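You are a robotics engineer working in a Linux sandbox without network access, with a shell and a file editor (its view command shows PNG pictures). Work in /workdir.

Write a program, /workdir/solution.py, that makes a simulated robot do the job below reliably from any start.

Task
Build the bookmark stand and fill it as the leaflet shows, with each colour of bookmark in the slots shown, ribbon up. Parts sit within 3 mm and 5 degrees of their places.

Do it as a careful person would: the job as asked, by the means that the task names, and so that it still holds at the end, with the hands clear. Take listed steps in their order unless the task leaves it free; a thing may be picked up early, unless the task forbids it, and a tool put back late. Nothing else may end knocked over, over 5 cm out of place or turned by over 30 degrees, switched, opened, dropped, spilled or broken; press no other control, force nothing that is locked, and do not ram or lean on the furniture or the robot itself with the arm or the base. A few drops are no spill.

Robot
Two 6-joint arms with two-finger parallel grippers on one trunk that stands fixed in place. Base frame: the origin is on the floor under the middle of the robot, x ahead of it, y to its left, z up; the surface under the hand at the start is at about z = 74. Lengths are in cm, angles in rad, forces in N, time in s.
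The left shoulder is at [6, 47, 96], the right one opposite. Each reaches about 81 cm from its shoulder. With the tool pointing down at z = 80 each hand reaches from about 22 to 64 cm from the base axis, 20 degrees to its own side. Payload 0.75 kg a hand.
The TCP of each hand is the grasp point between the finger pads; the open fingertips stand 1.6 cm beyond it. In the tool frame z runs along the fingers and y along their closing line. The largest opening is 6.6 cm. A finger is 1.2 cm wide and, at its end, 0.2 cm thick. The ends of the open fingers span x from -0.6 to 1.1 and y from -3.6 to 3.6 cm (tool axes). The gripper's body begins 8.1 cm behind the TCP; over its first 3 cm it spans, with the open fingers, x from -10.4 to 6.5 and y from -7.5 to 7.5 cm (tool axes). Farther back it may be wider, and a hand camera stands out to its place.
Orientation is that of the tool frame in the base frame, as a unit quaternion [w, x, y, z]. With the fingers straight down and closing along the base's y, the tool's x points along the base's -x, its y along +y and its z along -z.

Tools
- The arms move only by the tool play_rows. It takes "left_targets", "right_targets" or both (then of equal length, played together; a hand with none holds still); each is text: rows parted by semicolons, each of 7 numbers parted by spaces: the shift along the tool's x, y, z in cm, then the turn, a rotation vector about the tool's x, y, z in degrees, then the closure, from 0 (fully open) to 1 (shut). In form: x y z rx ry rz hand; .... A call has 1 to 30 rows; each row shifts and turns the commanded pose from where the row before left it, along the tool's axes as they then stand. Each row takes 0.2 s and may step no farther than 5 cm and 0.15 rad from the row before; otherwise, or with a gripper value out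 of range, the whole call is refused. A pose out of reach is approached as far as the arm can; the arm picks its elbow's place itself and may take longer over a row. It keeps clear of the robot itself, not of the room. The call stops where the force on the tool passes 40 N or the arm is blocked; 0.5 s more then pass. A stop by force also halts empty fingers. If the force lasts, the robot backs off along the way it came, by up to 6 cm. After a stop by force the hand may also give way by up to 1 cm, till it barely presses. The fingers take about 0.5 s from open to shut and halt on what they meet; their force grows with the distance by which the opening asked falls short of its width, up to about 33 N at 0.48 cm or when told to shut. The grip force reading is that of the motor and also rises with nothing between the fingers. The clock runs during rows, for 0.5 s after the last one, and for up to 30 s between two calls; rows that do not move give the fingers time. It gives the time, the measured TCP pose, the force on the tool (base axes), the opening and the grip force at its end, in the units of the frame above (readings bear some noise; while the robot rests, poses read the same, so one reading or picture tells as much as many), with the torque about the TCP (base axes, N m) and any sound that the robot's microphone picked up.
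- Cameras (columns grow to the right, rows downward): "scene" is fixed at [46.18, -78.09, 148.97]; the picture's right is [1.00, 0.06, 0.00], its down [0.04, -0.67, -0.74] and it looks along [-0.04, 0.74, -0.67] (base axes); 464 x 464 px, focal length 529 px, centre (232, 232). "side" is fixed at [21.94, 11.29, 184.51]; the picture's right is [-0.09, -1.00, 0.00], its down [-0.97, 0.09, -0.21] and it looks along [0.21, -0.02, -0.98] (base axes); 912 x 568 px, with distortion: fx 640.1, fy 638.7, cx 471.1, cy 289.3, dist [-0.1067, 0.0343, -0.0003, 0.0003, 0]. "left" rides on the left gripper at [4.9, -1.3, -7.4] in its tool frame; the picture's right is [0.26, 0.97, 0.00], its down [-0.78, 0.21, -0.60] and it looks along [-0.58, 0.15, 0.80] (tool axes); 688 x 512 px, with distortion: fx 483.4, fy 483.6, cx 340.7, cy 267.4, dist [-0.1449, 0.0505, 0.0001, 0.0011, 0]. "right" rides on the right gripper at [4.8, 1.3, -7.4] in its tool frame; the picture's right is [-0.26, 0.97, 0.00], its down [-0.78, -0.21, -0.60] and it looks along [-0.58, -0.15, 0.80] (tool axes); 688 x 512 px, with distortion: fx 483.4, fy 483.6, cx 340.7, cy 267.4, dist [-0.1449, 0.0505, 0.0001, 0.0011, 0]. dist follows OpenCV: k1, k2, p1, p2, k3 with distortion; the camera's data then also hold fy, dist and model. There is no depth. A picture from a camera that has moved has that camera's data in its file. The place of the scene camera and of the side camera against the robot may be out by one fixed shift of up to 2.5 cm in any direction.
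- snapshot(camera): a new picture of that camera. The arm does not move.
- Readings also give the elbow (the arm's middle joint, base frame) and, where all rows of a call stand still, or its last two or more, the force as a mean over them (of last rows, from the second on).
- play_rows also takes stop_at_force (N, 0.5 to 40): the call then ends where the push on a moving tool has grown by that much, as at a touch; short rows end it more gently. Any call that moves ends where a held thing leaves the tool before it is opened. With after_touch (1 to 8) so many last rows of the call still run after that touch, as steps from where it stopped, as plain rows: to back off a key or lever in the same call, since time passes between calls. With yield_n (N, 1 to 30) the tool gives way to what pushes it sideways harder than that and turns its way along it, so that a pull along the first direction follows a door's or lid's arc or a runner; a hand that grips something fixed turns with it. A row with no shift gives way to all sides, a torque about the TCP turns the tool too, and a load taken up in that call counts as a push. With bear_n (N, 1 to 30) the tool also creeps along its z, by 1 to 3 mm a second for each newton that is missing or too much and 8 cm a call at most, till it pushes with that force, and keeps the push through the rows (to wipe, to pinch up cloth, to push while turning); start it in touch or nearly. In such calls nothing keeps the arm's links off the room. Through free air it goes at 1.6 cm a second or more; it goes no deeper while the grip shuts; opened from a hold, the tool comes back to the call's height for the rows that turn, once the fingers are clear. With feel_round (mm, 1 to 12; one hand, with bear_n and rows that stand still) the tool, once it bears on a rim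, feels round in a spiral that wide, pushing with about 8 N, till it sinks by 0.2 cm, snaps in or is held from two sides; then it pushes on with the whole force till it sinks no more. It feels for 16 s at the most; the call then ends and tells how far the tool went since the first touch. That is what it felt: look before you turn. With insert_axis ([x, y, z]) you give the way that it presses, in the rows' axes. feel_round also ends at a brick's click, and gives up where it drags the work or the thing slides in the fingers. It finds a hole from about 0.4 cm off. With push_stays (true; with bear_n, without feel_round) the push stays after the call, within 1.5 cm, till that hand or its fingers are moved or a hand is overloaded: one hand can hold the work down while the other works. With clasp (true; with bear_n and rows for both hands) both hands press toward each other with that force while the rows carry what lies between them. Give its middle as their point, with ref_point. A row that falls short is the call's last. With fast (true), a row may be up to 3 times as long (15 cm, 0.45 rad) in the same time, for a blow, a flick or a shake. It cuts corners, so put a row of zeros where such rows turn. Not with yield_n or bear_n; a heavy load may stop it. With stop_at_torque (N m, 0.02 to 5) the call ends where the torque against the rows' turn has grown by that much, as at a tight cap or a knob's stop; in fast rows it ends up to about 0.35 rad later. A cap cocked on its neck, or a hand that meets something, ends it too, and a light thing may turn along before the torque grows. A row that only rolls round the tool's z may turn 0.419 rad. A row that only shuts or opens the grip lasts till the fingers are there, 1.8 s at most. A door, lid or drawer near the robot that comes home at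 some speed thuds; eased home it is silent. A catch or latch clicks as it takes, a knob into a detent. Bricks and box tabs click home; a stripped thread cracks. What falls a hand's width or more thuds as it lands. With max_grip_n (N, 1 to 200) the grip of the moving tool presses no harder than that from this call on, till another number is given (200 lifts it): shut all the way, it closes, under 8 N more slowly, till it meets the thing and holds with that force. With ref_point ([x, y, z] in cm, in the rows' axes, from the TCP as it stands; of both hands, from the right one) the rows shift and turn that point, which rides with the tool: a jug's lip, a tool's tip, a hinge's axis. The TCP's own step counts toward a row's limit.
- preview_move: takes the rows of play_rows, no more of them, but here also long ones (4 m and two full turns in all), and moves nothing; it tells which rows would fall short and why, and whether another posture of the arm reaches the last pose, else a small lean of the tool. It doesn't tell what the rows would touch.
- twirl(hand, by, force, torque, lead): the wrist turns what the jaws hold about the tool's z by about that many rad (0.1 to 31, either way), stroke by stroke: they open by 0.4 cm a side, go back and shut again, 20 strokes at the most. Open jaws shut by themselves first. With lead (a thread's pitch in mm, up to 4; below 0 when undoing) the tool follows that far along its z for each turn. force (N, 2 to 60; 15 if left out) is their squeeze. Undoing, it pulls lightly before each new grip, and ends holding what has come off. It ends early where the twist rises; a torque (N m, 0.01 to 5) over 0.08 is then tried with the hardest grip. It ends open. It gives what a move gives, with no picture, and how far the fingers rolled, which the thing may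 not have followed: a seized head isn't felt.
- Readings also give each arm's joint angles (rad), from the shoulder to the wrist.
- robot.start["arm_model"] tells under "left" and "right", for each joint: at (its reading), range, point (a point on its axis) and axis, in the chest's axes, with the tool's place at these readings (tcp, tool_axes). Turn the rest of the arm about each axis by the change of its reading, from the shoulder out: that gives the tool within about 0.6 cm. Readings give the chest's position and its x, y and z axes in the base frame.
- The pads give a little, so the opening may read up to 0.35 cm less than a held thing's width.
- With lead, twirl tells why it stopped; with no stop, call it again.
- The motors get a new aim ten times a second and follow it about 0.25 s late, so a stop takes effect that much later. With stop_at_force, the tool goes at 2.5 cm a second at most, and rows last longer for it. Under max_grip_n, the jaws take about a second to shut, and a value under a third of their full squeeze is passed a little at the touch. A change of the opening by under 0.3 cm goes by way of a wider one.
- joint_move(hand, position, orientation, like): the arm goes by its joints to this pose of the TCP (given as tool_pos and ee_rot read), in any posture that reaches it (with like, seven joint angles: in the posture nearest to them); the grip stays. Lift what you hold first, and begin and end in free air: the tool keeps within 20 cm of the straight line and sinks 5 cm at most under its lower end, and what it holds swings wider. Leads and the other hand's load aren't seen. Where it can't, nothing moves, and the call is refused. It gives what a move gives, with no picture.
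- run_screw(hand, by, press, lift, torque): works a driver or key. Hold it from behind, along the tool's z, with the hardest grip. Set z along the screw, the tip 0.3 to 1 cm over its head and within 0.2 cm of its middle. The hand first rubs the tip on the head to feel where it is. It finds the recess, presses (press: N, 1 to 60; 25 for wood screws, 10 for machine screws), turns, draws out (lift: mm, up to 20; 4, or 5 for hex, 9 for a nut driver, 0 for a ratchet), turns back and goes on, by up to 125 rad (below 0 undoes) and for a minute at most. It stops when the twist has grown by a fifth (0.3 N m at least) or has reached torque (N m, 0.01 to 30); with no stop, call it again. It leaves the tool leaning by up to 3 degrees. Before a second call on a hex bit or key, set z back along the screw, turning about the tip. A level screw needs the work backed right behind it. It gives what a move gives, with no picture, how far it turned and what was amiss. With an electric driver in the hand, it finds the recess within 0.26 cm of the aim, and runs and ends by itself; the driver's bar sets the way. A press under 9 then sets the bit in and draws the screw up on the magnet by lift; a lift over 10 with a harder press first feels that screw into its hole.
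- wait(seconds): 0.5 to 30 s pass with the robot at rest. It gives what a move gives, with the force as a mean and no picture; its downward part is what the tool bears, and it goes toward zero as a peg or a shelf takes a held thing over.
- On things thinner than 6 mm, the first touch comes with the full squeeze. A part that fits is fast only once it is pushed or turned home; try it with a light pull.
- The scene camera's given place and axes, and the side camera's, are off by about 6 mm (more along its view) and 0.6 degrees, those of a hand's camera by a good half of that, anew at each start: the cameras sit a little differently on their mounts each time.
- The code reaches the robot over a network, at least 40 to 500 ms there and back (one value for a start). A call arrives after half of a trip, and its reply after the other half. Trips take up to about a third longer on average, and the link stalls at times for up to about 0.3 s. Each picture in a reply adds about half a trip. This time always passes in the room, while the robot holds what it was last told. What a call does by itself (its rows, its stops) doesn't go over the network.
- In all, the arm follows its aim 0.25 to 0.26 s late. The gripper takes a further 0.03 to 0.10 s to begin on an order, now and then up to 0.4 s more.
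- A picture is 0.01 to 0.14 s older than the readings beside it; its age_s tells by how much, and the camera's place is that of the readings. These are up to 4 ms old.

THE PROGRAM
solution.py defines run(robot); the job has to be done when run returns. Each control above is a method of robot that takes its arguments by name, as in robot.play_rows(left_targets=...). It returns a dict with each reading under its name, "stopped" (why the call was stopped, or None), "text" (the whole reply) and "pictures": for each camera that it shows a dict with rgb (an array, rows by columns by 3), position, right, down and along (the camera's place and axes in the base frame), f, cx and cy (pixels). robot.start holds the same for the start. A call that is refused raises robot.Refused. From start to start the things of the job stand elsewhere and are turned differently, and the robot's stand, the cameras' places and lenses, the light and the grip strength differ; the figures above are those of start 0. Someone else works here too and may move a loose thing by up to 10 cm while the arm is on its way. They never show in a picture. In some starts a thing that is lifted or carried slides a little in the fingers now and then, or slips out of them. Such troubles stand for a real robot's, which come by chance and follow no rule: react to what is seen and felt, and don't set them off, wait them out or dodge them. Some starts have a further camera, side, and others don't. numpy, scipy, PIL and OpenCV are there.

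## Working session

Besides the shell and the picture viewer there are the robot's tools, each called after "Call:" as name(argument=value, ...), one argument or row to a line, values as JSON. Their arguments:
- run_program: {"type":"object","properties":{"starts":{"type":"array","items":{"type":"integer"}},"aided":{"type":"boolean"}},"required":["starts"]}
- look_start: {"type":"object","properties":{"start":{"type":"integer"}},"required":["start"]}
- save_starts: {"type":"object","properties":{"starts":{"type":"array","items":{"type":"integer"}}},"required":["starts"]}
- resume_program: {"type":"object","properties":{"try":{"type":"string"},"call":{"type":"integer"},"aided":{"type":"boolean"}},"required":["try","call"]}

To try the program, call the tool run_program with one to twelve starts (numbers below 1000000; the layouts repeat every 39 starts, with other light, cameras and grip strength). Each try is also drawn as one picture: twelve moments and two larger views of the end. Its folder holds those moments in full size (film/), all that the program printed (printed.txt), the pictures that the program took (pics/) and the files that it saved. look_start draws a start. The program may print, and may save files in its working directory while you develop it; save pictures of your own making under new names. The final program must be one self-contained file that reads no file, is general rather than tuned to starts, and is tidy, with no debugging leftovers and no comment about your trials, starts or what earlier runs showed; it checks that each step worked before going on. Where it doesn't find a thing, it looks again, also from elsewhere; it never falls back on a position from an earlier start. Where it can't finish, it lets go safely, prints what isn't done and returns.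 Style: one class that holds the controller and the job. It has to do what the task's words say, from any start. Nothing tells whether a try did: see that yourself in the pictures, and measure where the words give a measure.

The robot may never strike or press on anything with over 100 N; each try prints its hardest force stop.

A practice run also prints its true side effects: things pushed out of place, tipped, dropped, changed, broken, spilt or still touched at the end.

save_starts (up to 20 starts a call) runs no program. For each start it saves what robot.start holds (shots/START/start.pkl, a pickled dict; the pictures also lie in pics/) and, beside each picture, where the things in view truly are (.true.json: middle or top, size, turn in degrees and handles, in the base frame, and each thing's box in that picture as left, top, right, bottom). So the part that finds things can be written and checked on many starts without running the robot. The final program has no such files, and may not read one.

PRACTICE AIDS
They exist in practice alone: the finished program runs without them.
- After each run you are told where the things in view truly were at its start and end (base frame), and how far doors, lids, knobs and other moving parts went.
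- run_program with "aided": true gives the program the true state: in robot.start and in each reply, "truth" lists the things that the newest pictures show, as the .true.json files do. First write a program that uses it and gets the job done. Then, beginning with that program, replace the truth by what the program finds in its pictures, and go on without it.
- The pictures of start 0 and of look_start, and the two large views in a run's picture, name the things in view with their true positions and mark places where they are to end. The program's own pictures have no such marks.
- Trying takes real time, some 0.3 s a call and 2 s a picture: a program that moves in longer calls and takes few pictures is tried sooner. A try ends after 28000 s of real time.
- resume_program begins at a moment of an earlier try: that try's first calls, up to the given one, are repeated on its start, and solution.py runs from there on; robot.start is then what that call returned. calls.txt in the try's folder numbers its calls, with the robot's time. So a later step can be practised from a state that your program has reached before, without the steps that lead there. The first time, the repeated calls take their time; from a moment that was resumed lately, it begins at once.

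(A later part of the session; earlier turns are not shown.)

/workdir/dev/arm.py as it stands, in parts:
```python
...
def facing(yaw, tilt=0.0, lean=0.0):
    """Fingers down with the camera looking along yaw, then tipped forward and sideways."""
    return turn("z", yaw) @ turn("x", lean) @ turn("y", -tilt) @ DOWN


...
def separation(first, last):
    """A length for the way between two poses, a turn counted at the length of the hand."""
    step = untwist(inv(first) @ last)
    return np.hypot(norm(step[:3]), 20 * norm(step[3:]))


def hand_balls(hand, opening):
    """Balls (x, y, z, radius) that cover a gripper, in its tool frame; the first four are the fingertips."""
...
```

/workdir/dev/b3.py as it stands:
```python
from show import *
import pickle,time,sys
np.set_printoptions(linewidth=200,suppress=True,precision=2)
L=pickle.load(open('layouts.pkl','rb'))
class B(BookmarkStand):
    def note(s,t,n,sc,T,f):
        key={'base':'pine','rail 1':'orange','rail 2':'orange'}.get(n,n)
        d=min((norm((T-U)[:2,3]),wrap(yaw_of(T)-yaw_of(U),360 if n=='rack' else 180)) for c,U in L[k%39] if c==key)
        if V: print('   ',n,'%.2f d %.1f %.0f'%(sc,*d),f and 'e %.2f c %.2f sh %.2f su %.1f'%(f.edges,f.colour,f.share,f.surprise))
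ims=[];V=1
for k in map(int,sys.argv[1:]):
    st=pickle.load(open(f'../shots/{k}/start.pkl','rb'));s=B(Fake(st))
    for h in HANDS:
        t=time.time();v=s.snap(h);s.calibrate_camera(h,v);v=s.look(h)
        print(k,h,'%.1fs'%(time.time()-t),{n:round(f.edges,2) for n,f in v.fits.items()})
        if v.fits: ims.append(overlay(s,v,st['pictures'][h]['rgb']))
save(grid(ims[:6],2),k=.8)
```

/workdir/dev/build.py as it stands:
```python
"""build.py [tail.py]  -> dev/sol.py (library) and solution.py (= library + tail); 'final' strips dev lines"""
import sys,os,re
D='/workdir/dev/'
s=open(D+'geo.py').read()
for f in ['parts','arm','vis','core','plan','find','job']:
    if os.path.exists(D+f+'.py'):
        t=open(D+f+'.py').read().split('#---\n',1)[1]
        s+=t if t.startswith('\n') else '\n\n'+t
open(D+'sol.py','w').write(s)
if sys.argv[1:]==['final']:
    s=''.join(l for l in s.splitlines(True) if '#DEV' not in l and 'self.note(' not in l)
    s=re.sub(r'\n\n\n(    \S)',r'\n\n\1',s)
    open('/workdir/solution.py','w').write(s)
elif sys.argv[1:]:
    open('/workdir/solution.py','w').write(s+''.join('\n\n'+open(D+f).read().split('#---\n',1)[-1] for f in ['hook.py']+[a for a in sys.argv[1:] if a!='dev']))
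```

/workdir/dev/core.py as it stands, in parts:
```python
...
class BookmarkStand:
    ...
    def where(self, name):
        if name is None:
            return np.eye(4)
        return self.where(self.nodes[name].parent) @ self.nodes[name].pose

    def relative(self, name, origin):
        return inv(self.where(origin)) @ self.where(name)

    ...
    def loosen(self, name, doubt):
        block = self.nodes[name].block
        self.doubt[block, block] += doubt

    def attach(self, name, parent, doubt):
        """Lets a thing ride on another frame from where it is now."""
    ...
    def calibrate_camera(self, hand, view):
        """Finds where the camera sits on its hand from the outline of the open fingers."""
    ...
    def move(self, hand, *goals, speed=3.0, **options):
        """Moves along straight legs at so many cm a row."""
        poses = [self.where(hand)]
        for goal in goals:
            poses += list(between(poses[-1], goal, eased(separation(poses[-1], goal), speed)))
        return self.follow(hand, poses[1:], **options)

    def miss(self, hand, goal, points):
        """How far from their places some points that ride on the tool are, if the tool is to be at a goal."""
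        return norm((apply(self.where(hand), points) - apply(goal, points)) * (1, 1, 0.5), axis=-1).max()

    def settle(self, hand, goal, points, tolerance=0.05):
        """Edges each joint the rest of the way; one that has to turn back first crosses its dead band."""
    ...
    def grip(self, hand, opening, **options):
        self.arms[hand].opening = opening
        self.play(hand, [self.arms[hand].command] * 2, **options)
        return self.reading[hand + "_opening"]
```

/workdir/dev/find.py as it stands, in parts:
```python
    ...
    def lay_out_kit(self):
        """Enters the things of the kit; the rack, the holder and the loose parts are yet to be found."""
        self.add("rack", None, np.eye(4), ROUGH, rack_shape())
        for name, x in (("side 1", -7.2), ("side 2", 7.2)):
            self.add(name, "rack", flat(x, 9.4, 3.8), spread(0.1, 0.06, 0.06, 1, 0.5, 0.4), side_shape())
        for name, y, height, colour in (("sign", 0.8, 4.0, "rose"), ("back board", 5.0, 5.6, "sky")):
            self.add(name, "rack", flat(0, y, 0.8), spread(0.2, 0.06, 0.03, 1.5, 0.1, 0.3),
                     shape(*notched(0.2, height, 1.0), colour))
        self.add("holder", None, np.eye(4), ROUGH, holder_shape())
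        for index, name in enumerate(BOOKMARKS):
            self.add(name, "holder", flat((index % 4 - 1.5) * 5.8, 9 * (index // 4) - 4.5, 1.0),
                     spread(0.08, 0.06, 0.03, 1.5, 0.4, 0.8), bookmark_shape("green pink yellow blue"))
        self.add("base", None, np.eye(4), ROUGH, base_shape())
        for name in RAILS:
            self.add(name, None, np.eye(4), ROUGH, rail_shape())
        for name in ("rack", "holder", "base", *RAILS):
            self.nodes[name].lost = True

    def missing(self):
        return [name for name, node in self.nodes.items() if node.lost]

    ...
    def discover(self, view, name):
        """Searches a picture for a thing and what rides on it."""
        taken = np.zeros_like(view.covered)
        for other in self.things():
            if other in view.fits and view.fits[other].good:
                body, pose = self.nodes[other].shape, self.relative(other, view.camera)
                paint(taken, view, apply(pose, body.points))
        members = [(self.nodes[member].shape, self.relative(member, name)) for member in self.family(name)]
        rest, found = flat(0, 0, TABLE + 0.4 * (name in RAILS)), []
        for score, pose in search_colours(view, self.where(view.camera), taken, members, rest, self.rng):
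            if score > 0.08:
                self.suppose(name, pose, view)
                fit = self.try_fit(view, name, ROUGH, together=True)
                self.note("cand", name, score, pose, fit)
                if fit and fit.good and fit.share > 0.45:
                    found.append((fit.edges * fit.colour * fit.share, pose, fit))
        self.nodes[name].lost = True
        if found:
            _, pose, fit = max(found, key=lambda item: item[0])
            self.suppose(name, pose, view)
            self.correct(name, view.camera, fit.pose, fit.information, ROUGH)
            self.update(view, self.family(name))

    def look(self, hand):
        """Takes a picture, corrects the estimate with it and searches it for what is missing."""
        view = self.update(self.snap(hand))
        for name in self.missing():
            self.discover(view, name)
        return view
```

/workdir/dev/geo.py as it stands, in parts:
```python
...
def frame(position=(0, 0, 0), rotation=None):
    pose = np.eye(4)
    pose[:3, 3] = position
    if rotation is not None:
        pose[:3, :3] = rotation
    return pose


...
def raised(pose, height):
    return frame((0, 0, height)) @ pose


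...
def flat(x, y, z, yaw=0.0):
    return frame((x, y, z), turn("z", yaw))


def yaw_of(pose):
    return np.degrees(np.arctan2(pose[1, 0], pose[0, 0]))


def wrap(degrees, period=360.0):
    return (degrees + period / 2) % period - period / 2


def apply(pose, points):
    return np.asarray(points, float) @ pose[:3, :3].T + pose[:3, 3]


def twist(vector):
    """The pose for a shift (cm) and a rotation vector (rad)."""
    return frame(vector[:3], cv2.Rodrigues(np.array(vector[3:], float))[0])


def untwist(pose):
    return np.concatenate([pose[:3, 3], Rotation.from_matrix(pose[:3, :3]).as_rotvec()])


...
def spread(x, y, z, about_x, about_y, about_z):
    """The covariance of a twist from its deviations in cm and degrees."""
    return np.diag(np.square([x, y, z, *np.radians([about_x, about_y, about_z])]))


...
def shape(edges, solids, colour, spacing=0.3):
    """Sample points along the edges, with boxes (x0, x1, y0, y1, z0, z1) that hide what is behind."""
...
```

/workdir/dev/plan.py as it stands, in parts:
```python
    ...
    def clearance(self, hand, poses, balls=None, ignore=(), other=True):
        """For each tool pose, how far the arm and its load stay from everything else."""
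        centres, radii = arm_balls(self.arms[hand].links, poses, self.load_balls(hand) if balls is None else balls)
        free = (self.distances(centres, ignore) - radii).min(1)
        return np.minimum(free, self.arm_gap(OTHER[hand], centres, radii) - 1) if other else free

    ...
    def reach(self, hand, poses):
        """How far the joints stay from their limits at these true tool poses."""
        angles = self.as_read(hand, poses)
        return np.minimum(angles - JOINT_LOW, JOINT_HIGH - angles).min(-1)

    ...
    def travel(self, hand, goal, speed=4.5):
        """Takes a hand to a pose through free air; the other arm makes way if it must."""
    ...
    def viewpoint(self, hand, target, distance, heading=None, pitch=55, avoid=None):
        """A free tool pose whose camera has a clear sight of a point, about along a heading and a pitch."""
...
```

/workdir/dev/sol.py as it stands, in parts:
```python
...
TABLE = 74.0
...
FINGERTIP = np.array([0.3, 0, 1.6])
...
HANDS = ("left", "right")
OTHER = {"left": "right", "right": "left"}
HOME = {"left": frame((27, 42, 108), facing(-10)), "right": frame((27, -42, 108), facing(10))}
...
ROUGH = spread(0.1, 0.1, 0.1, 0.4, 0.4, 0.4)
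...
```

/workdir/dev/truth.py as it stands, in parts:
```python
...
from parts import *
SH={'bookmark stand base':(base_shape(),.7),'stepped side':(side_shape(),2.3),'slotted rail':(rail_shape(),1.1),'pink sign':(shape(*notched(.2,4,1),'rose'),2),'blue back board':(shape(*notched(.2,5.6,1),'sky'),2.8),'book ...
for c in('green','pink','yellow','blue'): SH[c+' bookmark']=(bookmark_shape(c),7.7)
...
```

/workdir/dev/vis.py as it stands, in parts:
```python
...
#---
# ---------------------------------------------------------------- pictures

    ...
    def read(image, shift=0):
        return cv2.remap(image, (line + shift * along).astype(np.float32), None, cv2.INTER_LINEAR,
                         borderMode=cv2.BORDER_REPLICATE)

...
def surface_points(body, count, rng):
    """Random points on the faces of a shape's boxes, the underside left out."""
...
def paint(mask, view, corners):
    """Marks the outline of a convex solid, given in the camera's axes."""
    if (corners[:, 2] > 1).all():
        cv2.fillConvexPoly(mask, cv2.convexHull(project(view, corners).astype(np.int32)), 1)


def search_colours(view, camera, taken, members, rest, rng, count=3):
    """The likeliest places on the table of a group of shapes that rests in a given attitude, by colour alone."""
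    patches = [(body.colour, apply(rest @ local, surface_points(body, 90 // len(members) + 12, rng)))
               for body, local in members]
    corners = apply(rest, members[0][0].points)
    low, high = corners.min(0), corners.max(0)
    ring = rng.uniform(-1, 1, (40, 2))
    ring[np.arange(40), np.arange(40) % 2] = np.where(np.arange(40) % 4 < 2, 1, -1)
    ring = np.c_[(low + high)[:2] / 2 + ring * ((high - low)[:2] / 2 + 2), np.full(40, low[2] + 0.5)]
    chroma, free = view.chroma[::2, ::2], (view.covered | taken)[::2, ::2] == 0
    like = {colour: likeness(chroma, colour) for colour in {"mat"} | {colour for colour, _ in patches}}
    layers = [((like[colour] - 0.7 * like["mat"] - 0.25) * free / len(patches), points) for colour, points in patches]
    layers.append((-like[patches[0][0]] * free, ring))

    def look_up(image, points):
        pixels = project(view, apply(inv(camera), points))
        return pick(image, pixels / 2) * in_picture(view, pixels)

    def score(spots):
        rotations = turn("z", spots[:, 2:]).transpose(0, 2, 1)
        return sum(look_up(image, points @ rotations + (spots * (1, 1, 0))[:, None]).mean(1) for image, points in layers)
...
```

View /workdir/my/m.jpg

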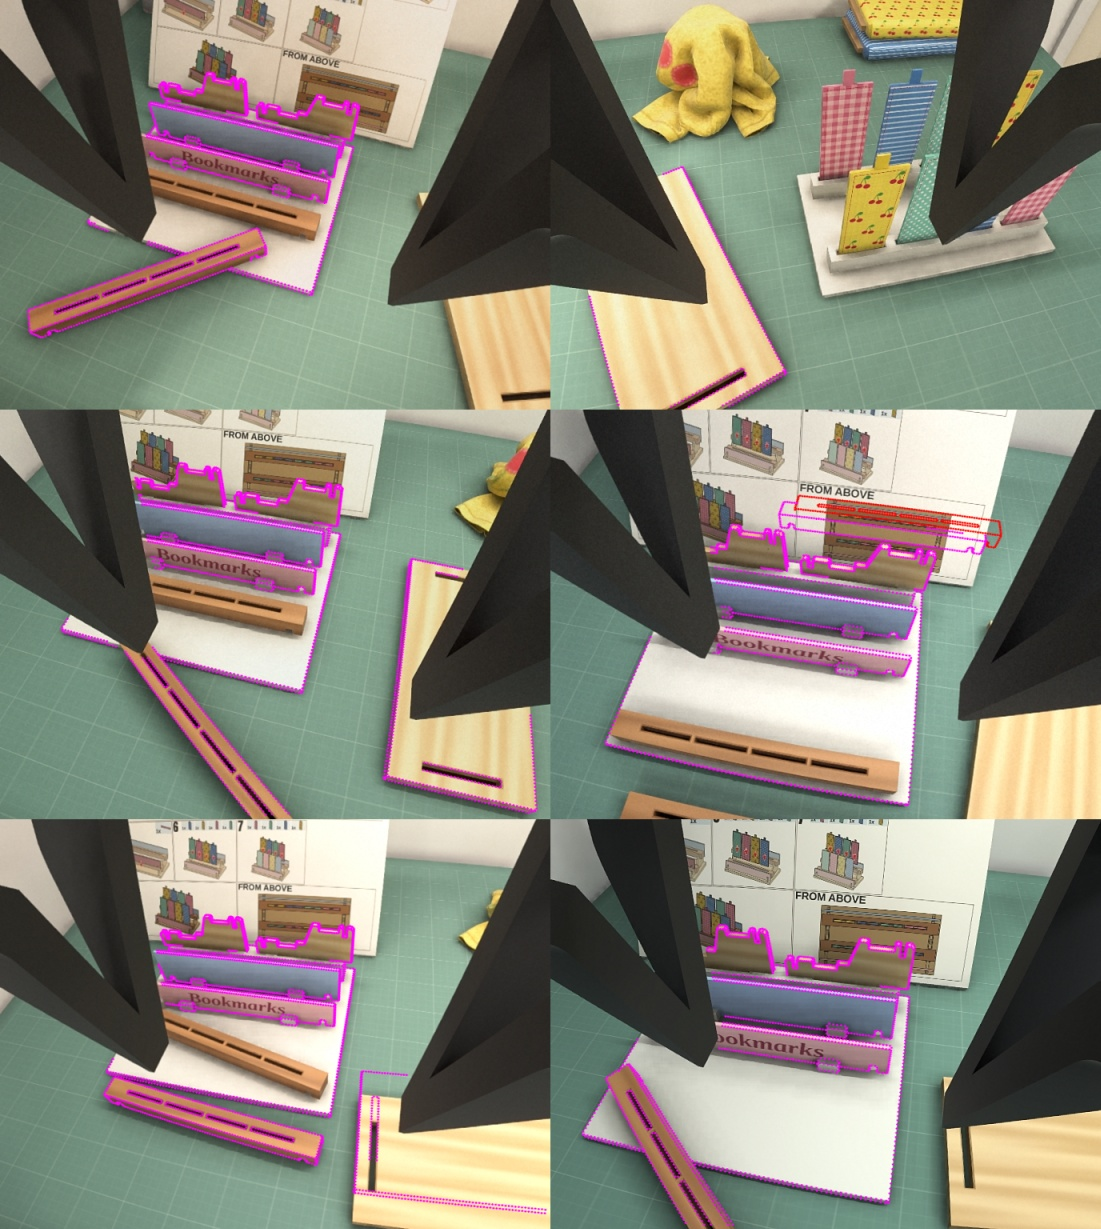

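```bash
cd /workdir/dev && python3 - <<'EOF'
s=open('vis.py').read()
s=s.replace('''    layers = [((like[colour] - 0.7 * like["mat"] - 0.25) * free / len(patches), points) for colour, points in patches]
''','''    shares = [1.0] if len(patches) == 1 else [0.5] + [0.5 / (len(patches) - 1)] * (len(patches) - 1)
    layers = [((like[colour] * (1 - like["mat"]) - 0.7 * like["mat"] - 0.25) * free * share, points)
              for (colour, points), share in zip(patches, shares)]
''')
s=s.replace("surface_points(body, 90 // len(members) + 12, rng)))\n               for body, local in members]","surface_points(body, 16 if index else 90, rng)))\n               for index, (body, local) in enumerate(members)]")
open('vis.py','w').write(s)
s=open('find.py').read()
s=s.replace('''            if other in view.fits and view.fits[other].good:
                body, pose = self.nodes[other].shape, self.relative(other, view.camera)
                paint(taken, view, apply(pose, body.points))
''','''            body = self.nodes[other].shape
            if body.colour != "white":
                paint(taken, view, apply(self.relative(other, view.camera), body.points))
''')
s=s.replace("if fit and fit.good and fit.share > 0.45:","if fit and fit.good and fit.share > 0.45 and fit.edges * fit.colour > (0.35 if members[1:] else 0.55):")
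open('find.py','w').write(s)
EOF
cat > hook.py <<'EOF'
#---
import pickle as _pk, time as _time, traceback as _tb, copy as _copy, os as _os
np.set_printoptions(linewidth=220, suppress=True, precision=2, legacy='1.25')
_TN = {'rack': ('wood parts board', 1.9), 'holder': ('bookmark holder', 1.6), 'base': ('stand base', .7), 'side': ('stepped side', 2.3),
       'rail': ('slotted rail', 1.1), 'sign': ('pink sign', 2), 'back': ('back board', 2.8), 'bookmark': (' bookmark', 7.7)}
_DEG = np.array([1, 1, 1, 57.3, 57.3, 57.3])
class Tap:
    def __init__(s, robot):
        s.r = robot; s.start = robot.start; s.Refused = robot.Refused; s.n = 0; s.truth = robot.start.get('truth'); s.f = open('log.txt', 'w', buffering=1); s.clock = 0; s.t0 = _time.time()
    def log(s, *a): print('%d|%.0f|' % (s.n, s.clock), *a, file=s.f)
    def snapshot(s, camera):
        r = s.r.snapshot(camera=camera); s.n += 1; s.pic = r['pictures'][camera]; s.truth = r.get('truth'); return r
    def __getattr__(s, k):
        def call(**kw):
            r = getattr(s.r, k)(**kw); s.n += 1; s.clock = r.get('clock', s.clock)
            extra = [l for l in r['text'].split('\n') if not l.startswith(('left_', 'right_', 'chest', 'clock'))]
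            if extra or r.get('stopped'): s.log('TEXT', r.get('stopped'), extra)
            return r
        return call
class Dev(BookmarkStand):
    def __init__(s, robot):
        s.depth = 0; _os.makedirs('st', exist_ok=True); super().__init__(Tap(robot))
    def note(s, *a):
        if a[0] == 'cand':
            f = a[4]; a = (a[0], a[1], '%.2f' % a[2], a[3][:2, 3], '%.0f' % yaw_of(a[3]), f and 'e%.2f c%.2f sh%.2f su%.1f' % (f.edges, f.colour, f.share, f.surprise))
        s.robot.log(*[round(float(x), 3) if isinstance(x, float) else untwist(x) * _DEG if isinstance(x, np.ndarray) and x.shape == (4, 4) else x for x in a])
    def state(s):
        d = {k: v for k, v in vars(s).items() if k not in ('robot', 'nodes', 'arms', 'reading')}
        d['reading'] = {k: v for k, v in s.reading.items() if k not in ('pictures', 'truth')}
        d['nodes'] = {n: Record(**{**vars(v), 'shape': v.shape and v.shape.colour}) for n, v in s.nodes.items()}
        d['arms'] = {h: Record(**{**vars(a), 'view': Record(cast=a.view.cast)}) for h, a in s.arms.items()}
        return d
    def snap(s, hand):
        d = _pk.dumps(s.state()); v = super().snap(hand); p = dict(s.robot.pic); p['rgb'] = cv2.imencode('.png', p['rgb'], [cv2.IMWRITE_PNG_COMPRESSION, 1])[1]
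        _pk.dump((hand, d, p, s.robot.truth), open('st/%04d.pkl' % s.robot.n, 'wb')); return v
    def true(s, n):
        key, dz = _TN[n.split()[0]]; T = s.where(n); c = apply(T, (0, 0, dz))
        t = [x for x in s.robot.truth or [] if x['name'].endswith(key)]
        if not t: return ''
        x = min(t, key=lambda x: norm(c - x['centre'])); e = c - x['centre']
        return '(%.1f %.1f %.1f y%.0f t%d/%.0f)' % (*e, wrap(yaw_of(T) - x['yaw'], 180), x['tilt'], np.degrees(np.arccos(min(1, T[2, 2]))))
    def update(s, view, names=None):
        v = super().update(view, names)
        s.robot.log('SEE', view.camera[0], '; '.join('%s%s %.2f/%.2f/%.0f/%.1f%s' % ('' if f.good else '!', n.replace('bookmark ', 'bm'), f.edges, f.colour, f.amount, f.surprise, s.true(n)) for n, f in v.fits.items() if not names or n in names))
        return v
def run(robot):
    s = Dev(robot)
    try: s.work()
    except Exception: s.robot.log(_tb.format_exc()); print(_tb.format_exc()[-400:])
    s.robot.log('END real %.0f cpu %.0f' % (_time.time() - s.robot.t0, _time.process_time()))
EOF
cat > job.py <<'EOF'
#---

    # ------------------------------------------------------------ the job

    def survey(self):
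        """Looks the table over until everything is found."""
        for hand in HANDS:
            self.calibrate_camera(hand, self.snap(hand))
        for hand, x, y, heading in (("left", 48, 34, 0), ("right", 52, -28, 10), ("left", 42, 4, -30),
                                    ("left", 32, 34, -20), ("right", 42, -2, 40)):
            pose = self.viewpoint(hand, np.array([x, y, TABLE + 2]), 40, heading, 62)
            if pose is not None:
                self.travel(hand, pose)
                self.look(hand)
EOF
cat > exp2.py <<'EOF'
#---
def work(s):
    s.survey(); print('missing', s.missing())
    tips = np.array([(0, 0, 5.), (8, 0, 3), (-8, 0, 3)])
    best = None
    for h in HANDS:
        for end in (-1, 1):
            for flip in (90, -90):
                for tilt in range(-30, 31, 10):
                    R = facing(flip, tilt); G = frame((end * 12.15, 0, .55 + .51 * abs(np.sin(np.radians(tilt)))), R) @ frame(-FINGERTIP)
                    T = s.where('base') @ G; goals = [flat(30, 0, 74, y) @ G for y in (90, -90)]
                    g = max(goals, key=lambda g: g[1, 3] * (1 if h == 'left' else -1))
                    P = np.array([T, raised(T, 4), g]); m = s.reach(h, P).min(); c = s.clearance(h, P, hand_balls(h, 2)[6:], other=False).min()
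                    cost = abs(tilt) / 30 + 10 * max(0, .3 - m) + 3 * max(0, 2 - c) + separation(T, g) / 30
                    if m > 0 and (best is None or cost < best[0]): best = (cost, h, G, g, tilt)
    _, h, G, g, tilt = best; print(h, tilt, round(best[0], 2)); o = OTHER[h]
    s.travel(o, HOME[o]); s.travel(h, raised(s.where('base') @ G, 8)); s.look(h)
    T0 = s.where(h); E = []
    for i in range(24):
        T = T0 @ twist(s.rng.normal(size=6) * [1, 1, 1, .03, .03, .03] * [.1, .2, .8][i % 3]); s.move(h, T); a = s.miss(h, T, tips); n = s.robot.n
        s.settle(h, T, tips); E.append((a, s.miss(h, T, tips), s.robot.n - n))
    s.note(np.array(E).T); print('micro', np.mean(E, 0), np.max(E, 0))
    T = s.where('base') @ G
    V = s.viewpoint(o, T[:3, 3], 28, None, 45, np.array([T, raised(T, 8)]))
    if V is not None: s.travel(o, V); s.look(o)
    for z in (3, 1.5):
        s.move(h, raised(s.where('base') @ G, z)); s.look(h)
    s.grip(h, 1.6); T = s.where('base') @ G
    s.move(h, raised(T, 1.3)); s.settle(h, raised(T, 1.3), FINGERTIP[None]); s.look(o)
    s.move(h, T, speed=.5); s.note('down', inv(T) @ s.where(h)); s.settle(h, T, FINGERTIP[None], .1); s.note('down', inv(T) @ s.where(h)); s.look(o)
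    print('grip', s.grip(h, 0)); s.look(o)
    V = s.viewpoint(o, np.array([32, -8 if o == 'right' else 8, 75]), 38, None, 50, np.array([T, g]))
    if V is not None: s.travel(o, V)
    s.attach('base', h, ROUGH); T = s.where(h); g[2, 3] = T[2, 3]
    mid = T.copy(); mid[0, 3] = min(T[0, 3], max(T[0, 3] - 12, 26))
    for P in (mid, g):
        s.move(h, P, speed=1.2); s.note('drag', inv(P) @ s.where(h), s.reading[h + '_contact_force'], s.reading[h + '_opening'])
        a = s.relative('base', h); s.loosen('base', spread(.5, 1.5, .1, 1, 1, 6)); s.look(o); print('slip', untwist(inv(a) @ s.relative('base', h)) * _DEG, s.true('base'))
    s.grip(h, 1.6); s.attach('base', None, ROUGH); s.move(h, raised(s.where(h), 10)); s.look(o)
Dev.work = work
EOF
python3 build.py exp2.py && sed -i 's/V=1/V=0/' b3.py && OMP_NUM_THREADS=1 python3 b3.py 0 1 2 4 5 6 9 2>&1 | sed 's/np.float64//g; s/bookmark /bm/g' | tr -d "'():"
```

```text
0 left 1.6s {rack 0.63, side 2 0.78, side 1 0.7, back board 0.91, sign 0.83, rail 1 0.96, rail 2 0.96}
0 right 1.0s {holder 0.6, bm5 0.9, bm6 0.79, bm1 0.68, bm2 0.61, bm7 0.46, bm4 0.73}
1 left 1.9s {rack 0.61, side 2 0.8, side 1 0.63, sign 0.87, back board 0.92, rail 1 0.94, rail 2 0.96}
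1 right 0.9s {base 1.0}
2 left 1.7s {rack 0.57, side 2 0.72, back board 0.89, side 1 0.65, sign 0.69, base 0.76, rail 1 0.99}
2 right 0.9s {base 0.75}
4 left 2.0s {rack 0.58, side 2 0.73, side 1 0.65, back board 0.82, sign 0.9, base 0.81, rail 1 0.96}
4 right 0.5s {}
5 left 1.4s {rack 0.6, side 2 0.73, side 1 0.65, back board 0.91, sign 0.81, rail 1 0.99, rail 2 0.97}
5 right 0.5s {}
6 left 2.7s {rack 0.77, side 2 0.72, side 1 0.74, back board 0.91, sign 0.86, rail 1 0.96}
6 right 0.8s {}
9 left 2.5s {rack 0.65, side 2 0.79, side 1 0.57, back board 0.89, sign 0.89, rail 1 0.93, rail 2 0.96}
9 right 0.6s {}
```

Call:
run_program(
  starts=[18,24,13],
  aided=true,
)

```text
start 18: the program ran to its end; ended at 201 s after 166 calls; force stops 0; side effects: none; picture: runs/007_start18/film.png
truly, at the start (base frame, cm): bookmark stand base middle [41.6, 10.8, 74.7], turned -19.0 degrees; stepped side middle [58.9, 49.7, 80.1], turned -90.0 degrees; stepped side middle [58.9, 35.3, 80.1], turned -90.0 degrees; slotted rail middle [40.3, 42.5, 75.9], turned -90.0 degrees; slotted rail middle [45.7, 42.5, 75.9], turned -90.0 degrees; pink sign middle [50.3, 42.5, 76.8], turned -90.0 degrees; blue back board middle [54.5, 42.5, 77.6], turned -90.0 degrees; green bookmark middle [53.3, -20.4, 82.7], turned -86.0 degrees; pink bookmark middle [44.7, -26.7, 82.7], turned -86.0 degrees; yellow bookmark middle [43.3, -9.4, 82.7], turned -86.0 degrees; blue bookmark middle [52.7, -14.6, 82.7], turned -86.0 degrees; yellow bookmark middle [53.7, -26.1, 82.7], turned -86.0 degrees; blue bookmark middle [44.4, -20.9, 82.7], turned -86.0 degrees; green bookmark middle [44.0, -15.2, 82.7], turned -86.0 degrees; pink bookmark middle [52.6, -8.8, 82.7], turned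 -86.0 degrees; wood parts board middle [49.5, 42.5, 75.9], turned -90.0 degrees
truly, at the end (base frame, cm): bookmark stand base middle [41.6, 10.8, 74.7], turned -19.0 degrees; stepped side middle [58.9, 49.7, 80.1], turned -90.0 degrees; stepped side middle [58.9, 35.3, 80.1], turned -90.0 degrees; slotted rail middle [40.3, 42.5, 75.9], turned -90.0 degrees; slotted rail middle [45.7, 42.5, 75.9], turned -90.0 degrees; pink sign middle [50.3, 42.5, 76.8], turned -90.0 degrees; blue back board middle [54.5, 42.5, 77.6], turned -90.0 degrees; green bookmark middle [53.3, -20.4, 82.7], turned -86.0 degrees; pink bookmark middle [44.7, -26.7, 82.7], turned -86.0 degrees; yellow bookmark middle [43.3, -9.4, 82.7], turned -86.0 degrees; blue bookmark middle [52.7, -14.6, 82.7], turned -86.0 degrees; yellow bookmark middle [53.7, -26.1, 82.7], turned -86.0 degrees; blue bookmark middle [44.4, -20.9, 82.7], turned -86.0 degrees; green bookmark middle [44.0, -15.2, 82.7], turned -86.0 degrees; pink bookmark middle [52.6, -8.8, 82.7], turned -86.0 degrees; wood parts board middle [49.5, 42.5, 75.9], turned -90.0 degrees
missing []
left 0 0.83
le "solution.py", line 1125, in run
    try: s.work()
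         ~~~~~~^^
  File "solution.py", line 1150, in work
    s.note(np.array(E).T); print('micro', np.mean(E, 0), np.max(E, 0))
    ~~~~~~^^^^^^^^^^^^^^^
  File "solution.py", line 1101, in note
    if a[0] == 'cand':
       ^^^^^^^^^^^^^^
ValueError: The truth value of an array with more than one element is ambiguous. Use a.any() or a.all()

start 24: the program ran to its end; ended at 228 s after 193 calls; force stops 0; side effects: none; picture: runs/007_start24/film.png
truly, at the start (base frame, cm): bookmark stand base middle [54.1, -2.8, 74.7], turned -99.0 degrees; stepped side middle [63.9, 34.7, 80.1], turned -90.0 degrees; stepped side middle [63.9, 20.3, 80.1], turned -90.0 degrees; slotted rail middle [34.0, 25.1, 75.1], turned -68.0 degrees; slotted rail middle [50.7, 27.5, 75.9], turned -90.0 degrees; pink sign middle [55.3, 27.5, 76.8], turned -90.0 degrees; blue back board middle [59.5, 27.5, 77.6], turned -90.0 degrees; green bookmark middle [58.2, -34.9, 82.7], turned -90.0 degrees; pink bookmark middle [49.2, -40.7, 82.7], turned -90.0 degrees; yellow bookmark middle [48.9, -23.3, 82.7], turned -90.0 degrees; blue bookmark middle [57.9, -29.1, 82.7], turned -90.0 degrees; yellow bookmark middle [58.2, -40.7, 82.7], turned -90.0 degrees; blue bookmark middle [49.2, -34.9, 82.7], turned -90.0 degrees; green bookmark middle [49.2, -29.1, 82.7], turned -90.0 degrees; pink bookmark middle [58.2, -23.3, 82.7], turned -90.0 degrees; bookmark holder middle [53.5, -32.0, 75.6], turned -90.0 degrees
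truly, at the end (base frame, cm): bookmark stand base middle [54.1, -2.8, 74.7], turned -99.0 degrees; stepped side middle [63.9, 34.7, 80.1], turned -90.0 degrees; stepped side middle [63.9, 20.3, 80.1], turned -90.0 degrees; slotted rail middle [34.0, 25.1, 75.1], turned -68.0 degrees; slotted rail middle [50.7, 27.5, 75.9], turned -90.0 degrees; pink sign middle [55.3, 27.5, 76.8], turned -90.0 degrees; blue back board middle [59.5, 27.5, 77.6], turned -90.0 degrees; green bookmark middle [58.2, -34.9, 82.7], turned -90.0 degrees; pink bookmark middle [49.2, -40.7, 82.7], turned -90.0 degrees; yellow bookmark middle [48.9, -23.3, 82.7], turned -90.0 degrees; blue bookmark middle [57.9, -29.1, 82.7], turned -90.0 degrees; yellow bookmark middle [58.2, -40.7, 82.7], turned -90.0 degrees; blue bookmark middle [49.2, -34.9, 82.7], turned -90.0 degrees; green bookmark middle [49.2, -29.1, 82.7], turned -90.0 degrees; pink bookmark middle [58.2, -23.3, 82.7], turned -90.0 degrees; wood parts board middle [54.5, 27.5, 75.9], turned -90.0 degrees
missing []
left 30 3.71
le "solution.py", line 1125, in run
    try: s.work()
         ~~~~~~^^
  File "solution.py", line 1150, in work
    s.note(np.array(E).T); print('micro', np.mean(E, 0), np.max(E, 0))
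    ~~~~~~^^^^^^^^^^^^^^^
  File "solution.py", line 1101, in note
    if a[0] == 'cand':
       ^^^^^^^^^^^^^^
ValueError: The truth value of an array with more than one element is ambiguous. Use a.any() or a.all()

start 13: the program ran to its end; ended at 217 s after 193 calls; force stops 0; side effects: none; picture: runs/007_start13/film.png
truly, at the start (base frame, cm): bookmark stand base middle [46.0, 9.8, 74.7], turned -105.0 degrees; stepped side middle [63.9, 49.7, 80.1], turned -90.0 degrees; stepped side middle [63.9, 35.3, 80.1], turned -90.0 degrees; slotted rail middle [34.7, 43.0, 75.1], turned 63.0 degrees; slotted rail middle [50.7, 42.5, 75.9], turned -90.0 degrees; pink sign middle [55.3, 42.5, 76.8], turned -90.0 degrees; blue back board middle [59.5, 42.5, 77.6], turned -90.0 degrees; green bookmark middle [59.1, -22.6, 82.7], turned -83.0 degrees; pink bookmark middle [50.8, -29.4, 82.7], turned -83.0 degrees; yellow bookmark middle [48.6, -12.1, 82.7], turned -83.0 degrees; blue bookmark middle [58.2, -16.9, 82.7], turned -83.0 degrees; yellow bookmark middle [59.8, -28.3, 82.7], turned -83.0 degrees; blue bookmark middle [50.2, -23.6, 82.7], turned -83.0 degrees; green bookmark middle [49.5, -17.8, 82.7], turned -83.0 degrees; pink bookmark middle [57.8, -11.1, 82.7], turned -83.0 degrees; wood parts board middle [54.5, 42.5, 75.9], turned -90.0 degrees
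truly, at the end (base frame, cm): bookmark stand base middle [46.0, 9.8, 74.7], turned -105.0 degrees; stepped side middle [63.9, 49.7, 80.1], turned -90.0 degrees; stepped side middle [63.9, 35.3, 80.1], turned -90.0 degrees; slotted rail middle [34.7, 43.0, 75.1], turned 63.0 degrees; slotted rail middle [50.7, 42.5, 75.9], turned -90.0 degrees; pink sign middle [55.3, 42.5, 76.8], turned -90.0 degrees; blue back board middle [59.5, 42.5, 77.6], turned -90.0 degrees; green bookmark middle [59.1, -22.6, 82.7], turned -83.0 degrees; pink bookmark middle [50.8, -29.4, 82.7], turned -83.0 degrees; yellow bookmark middle [48.6, -12.1, 82.7], turned -83.0 degrees; blue bookmark middle [58.2, -16.9, 82.7], turned -83.0 degrees; yellow bookmark middle [59.8, -28.3, 82.7], turned -83.0 degrees; blue bookmark middle [50.2, -23.6, 82.7], turned -83.0 degrees; green bookmark middle [49.5, -17.8, 82.7], turned -83.0 degrees; pink bookmark middle [57.8, -11.1, 82.7], turned -83.0 degrees; wood parts board middle [54.5, 42.5, 75.9], turned -90.0 degrees
missing []
left 0 0.72
le "solution.py", line 1125, in run
    try: s.work()
         ~~~~~~^^
  File "solution.py", line 1150, in work
    s.note(np.array(E).T); print('micro', np.mean(E, 0), np.max(E, 0))
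    ~~~~~~^^^^^^^^^^^^^^^
  File "solution.py", line 1101, in note
    if a[0] == 'cand':
       ^^^^^^^^^^^^^^
ValueError: The truth value of an array with more than one element is ambiguous. Use a.any() or a.all()
```

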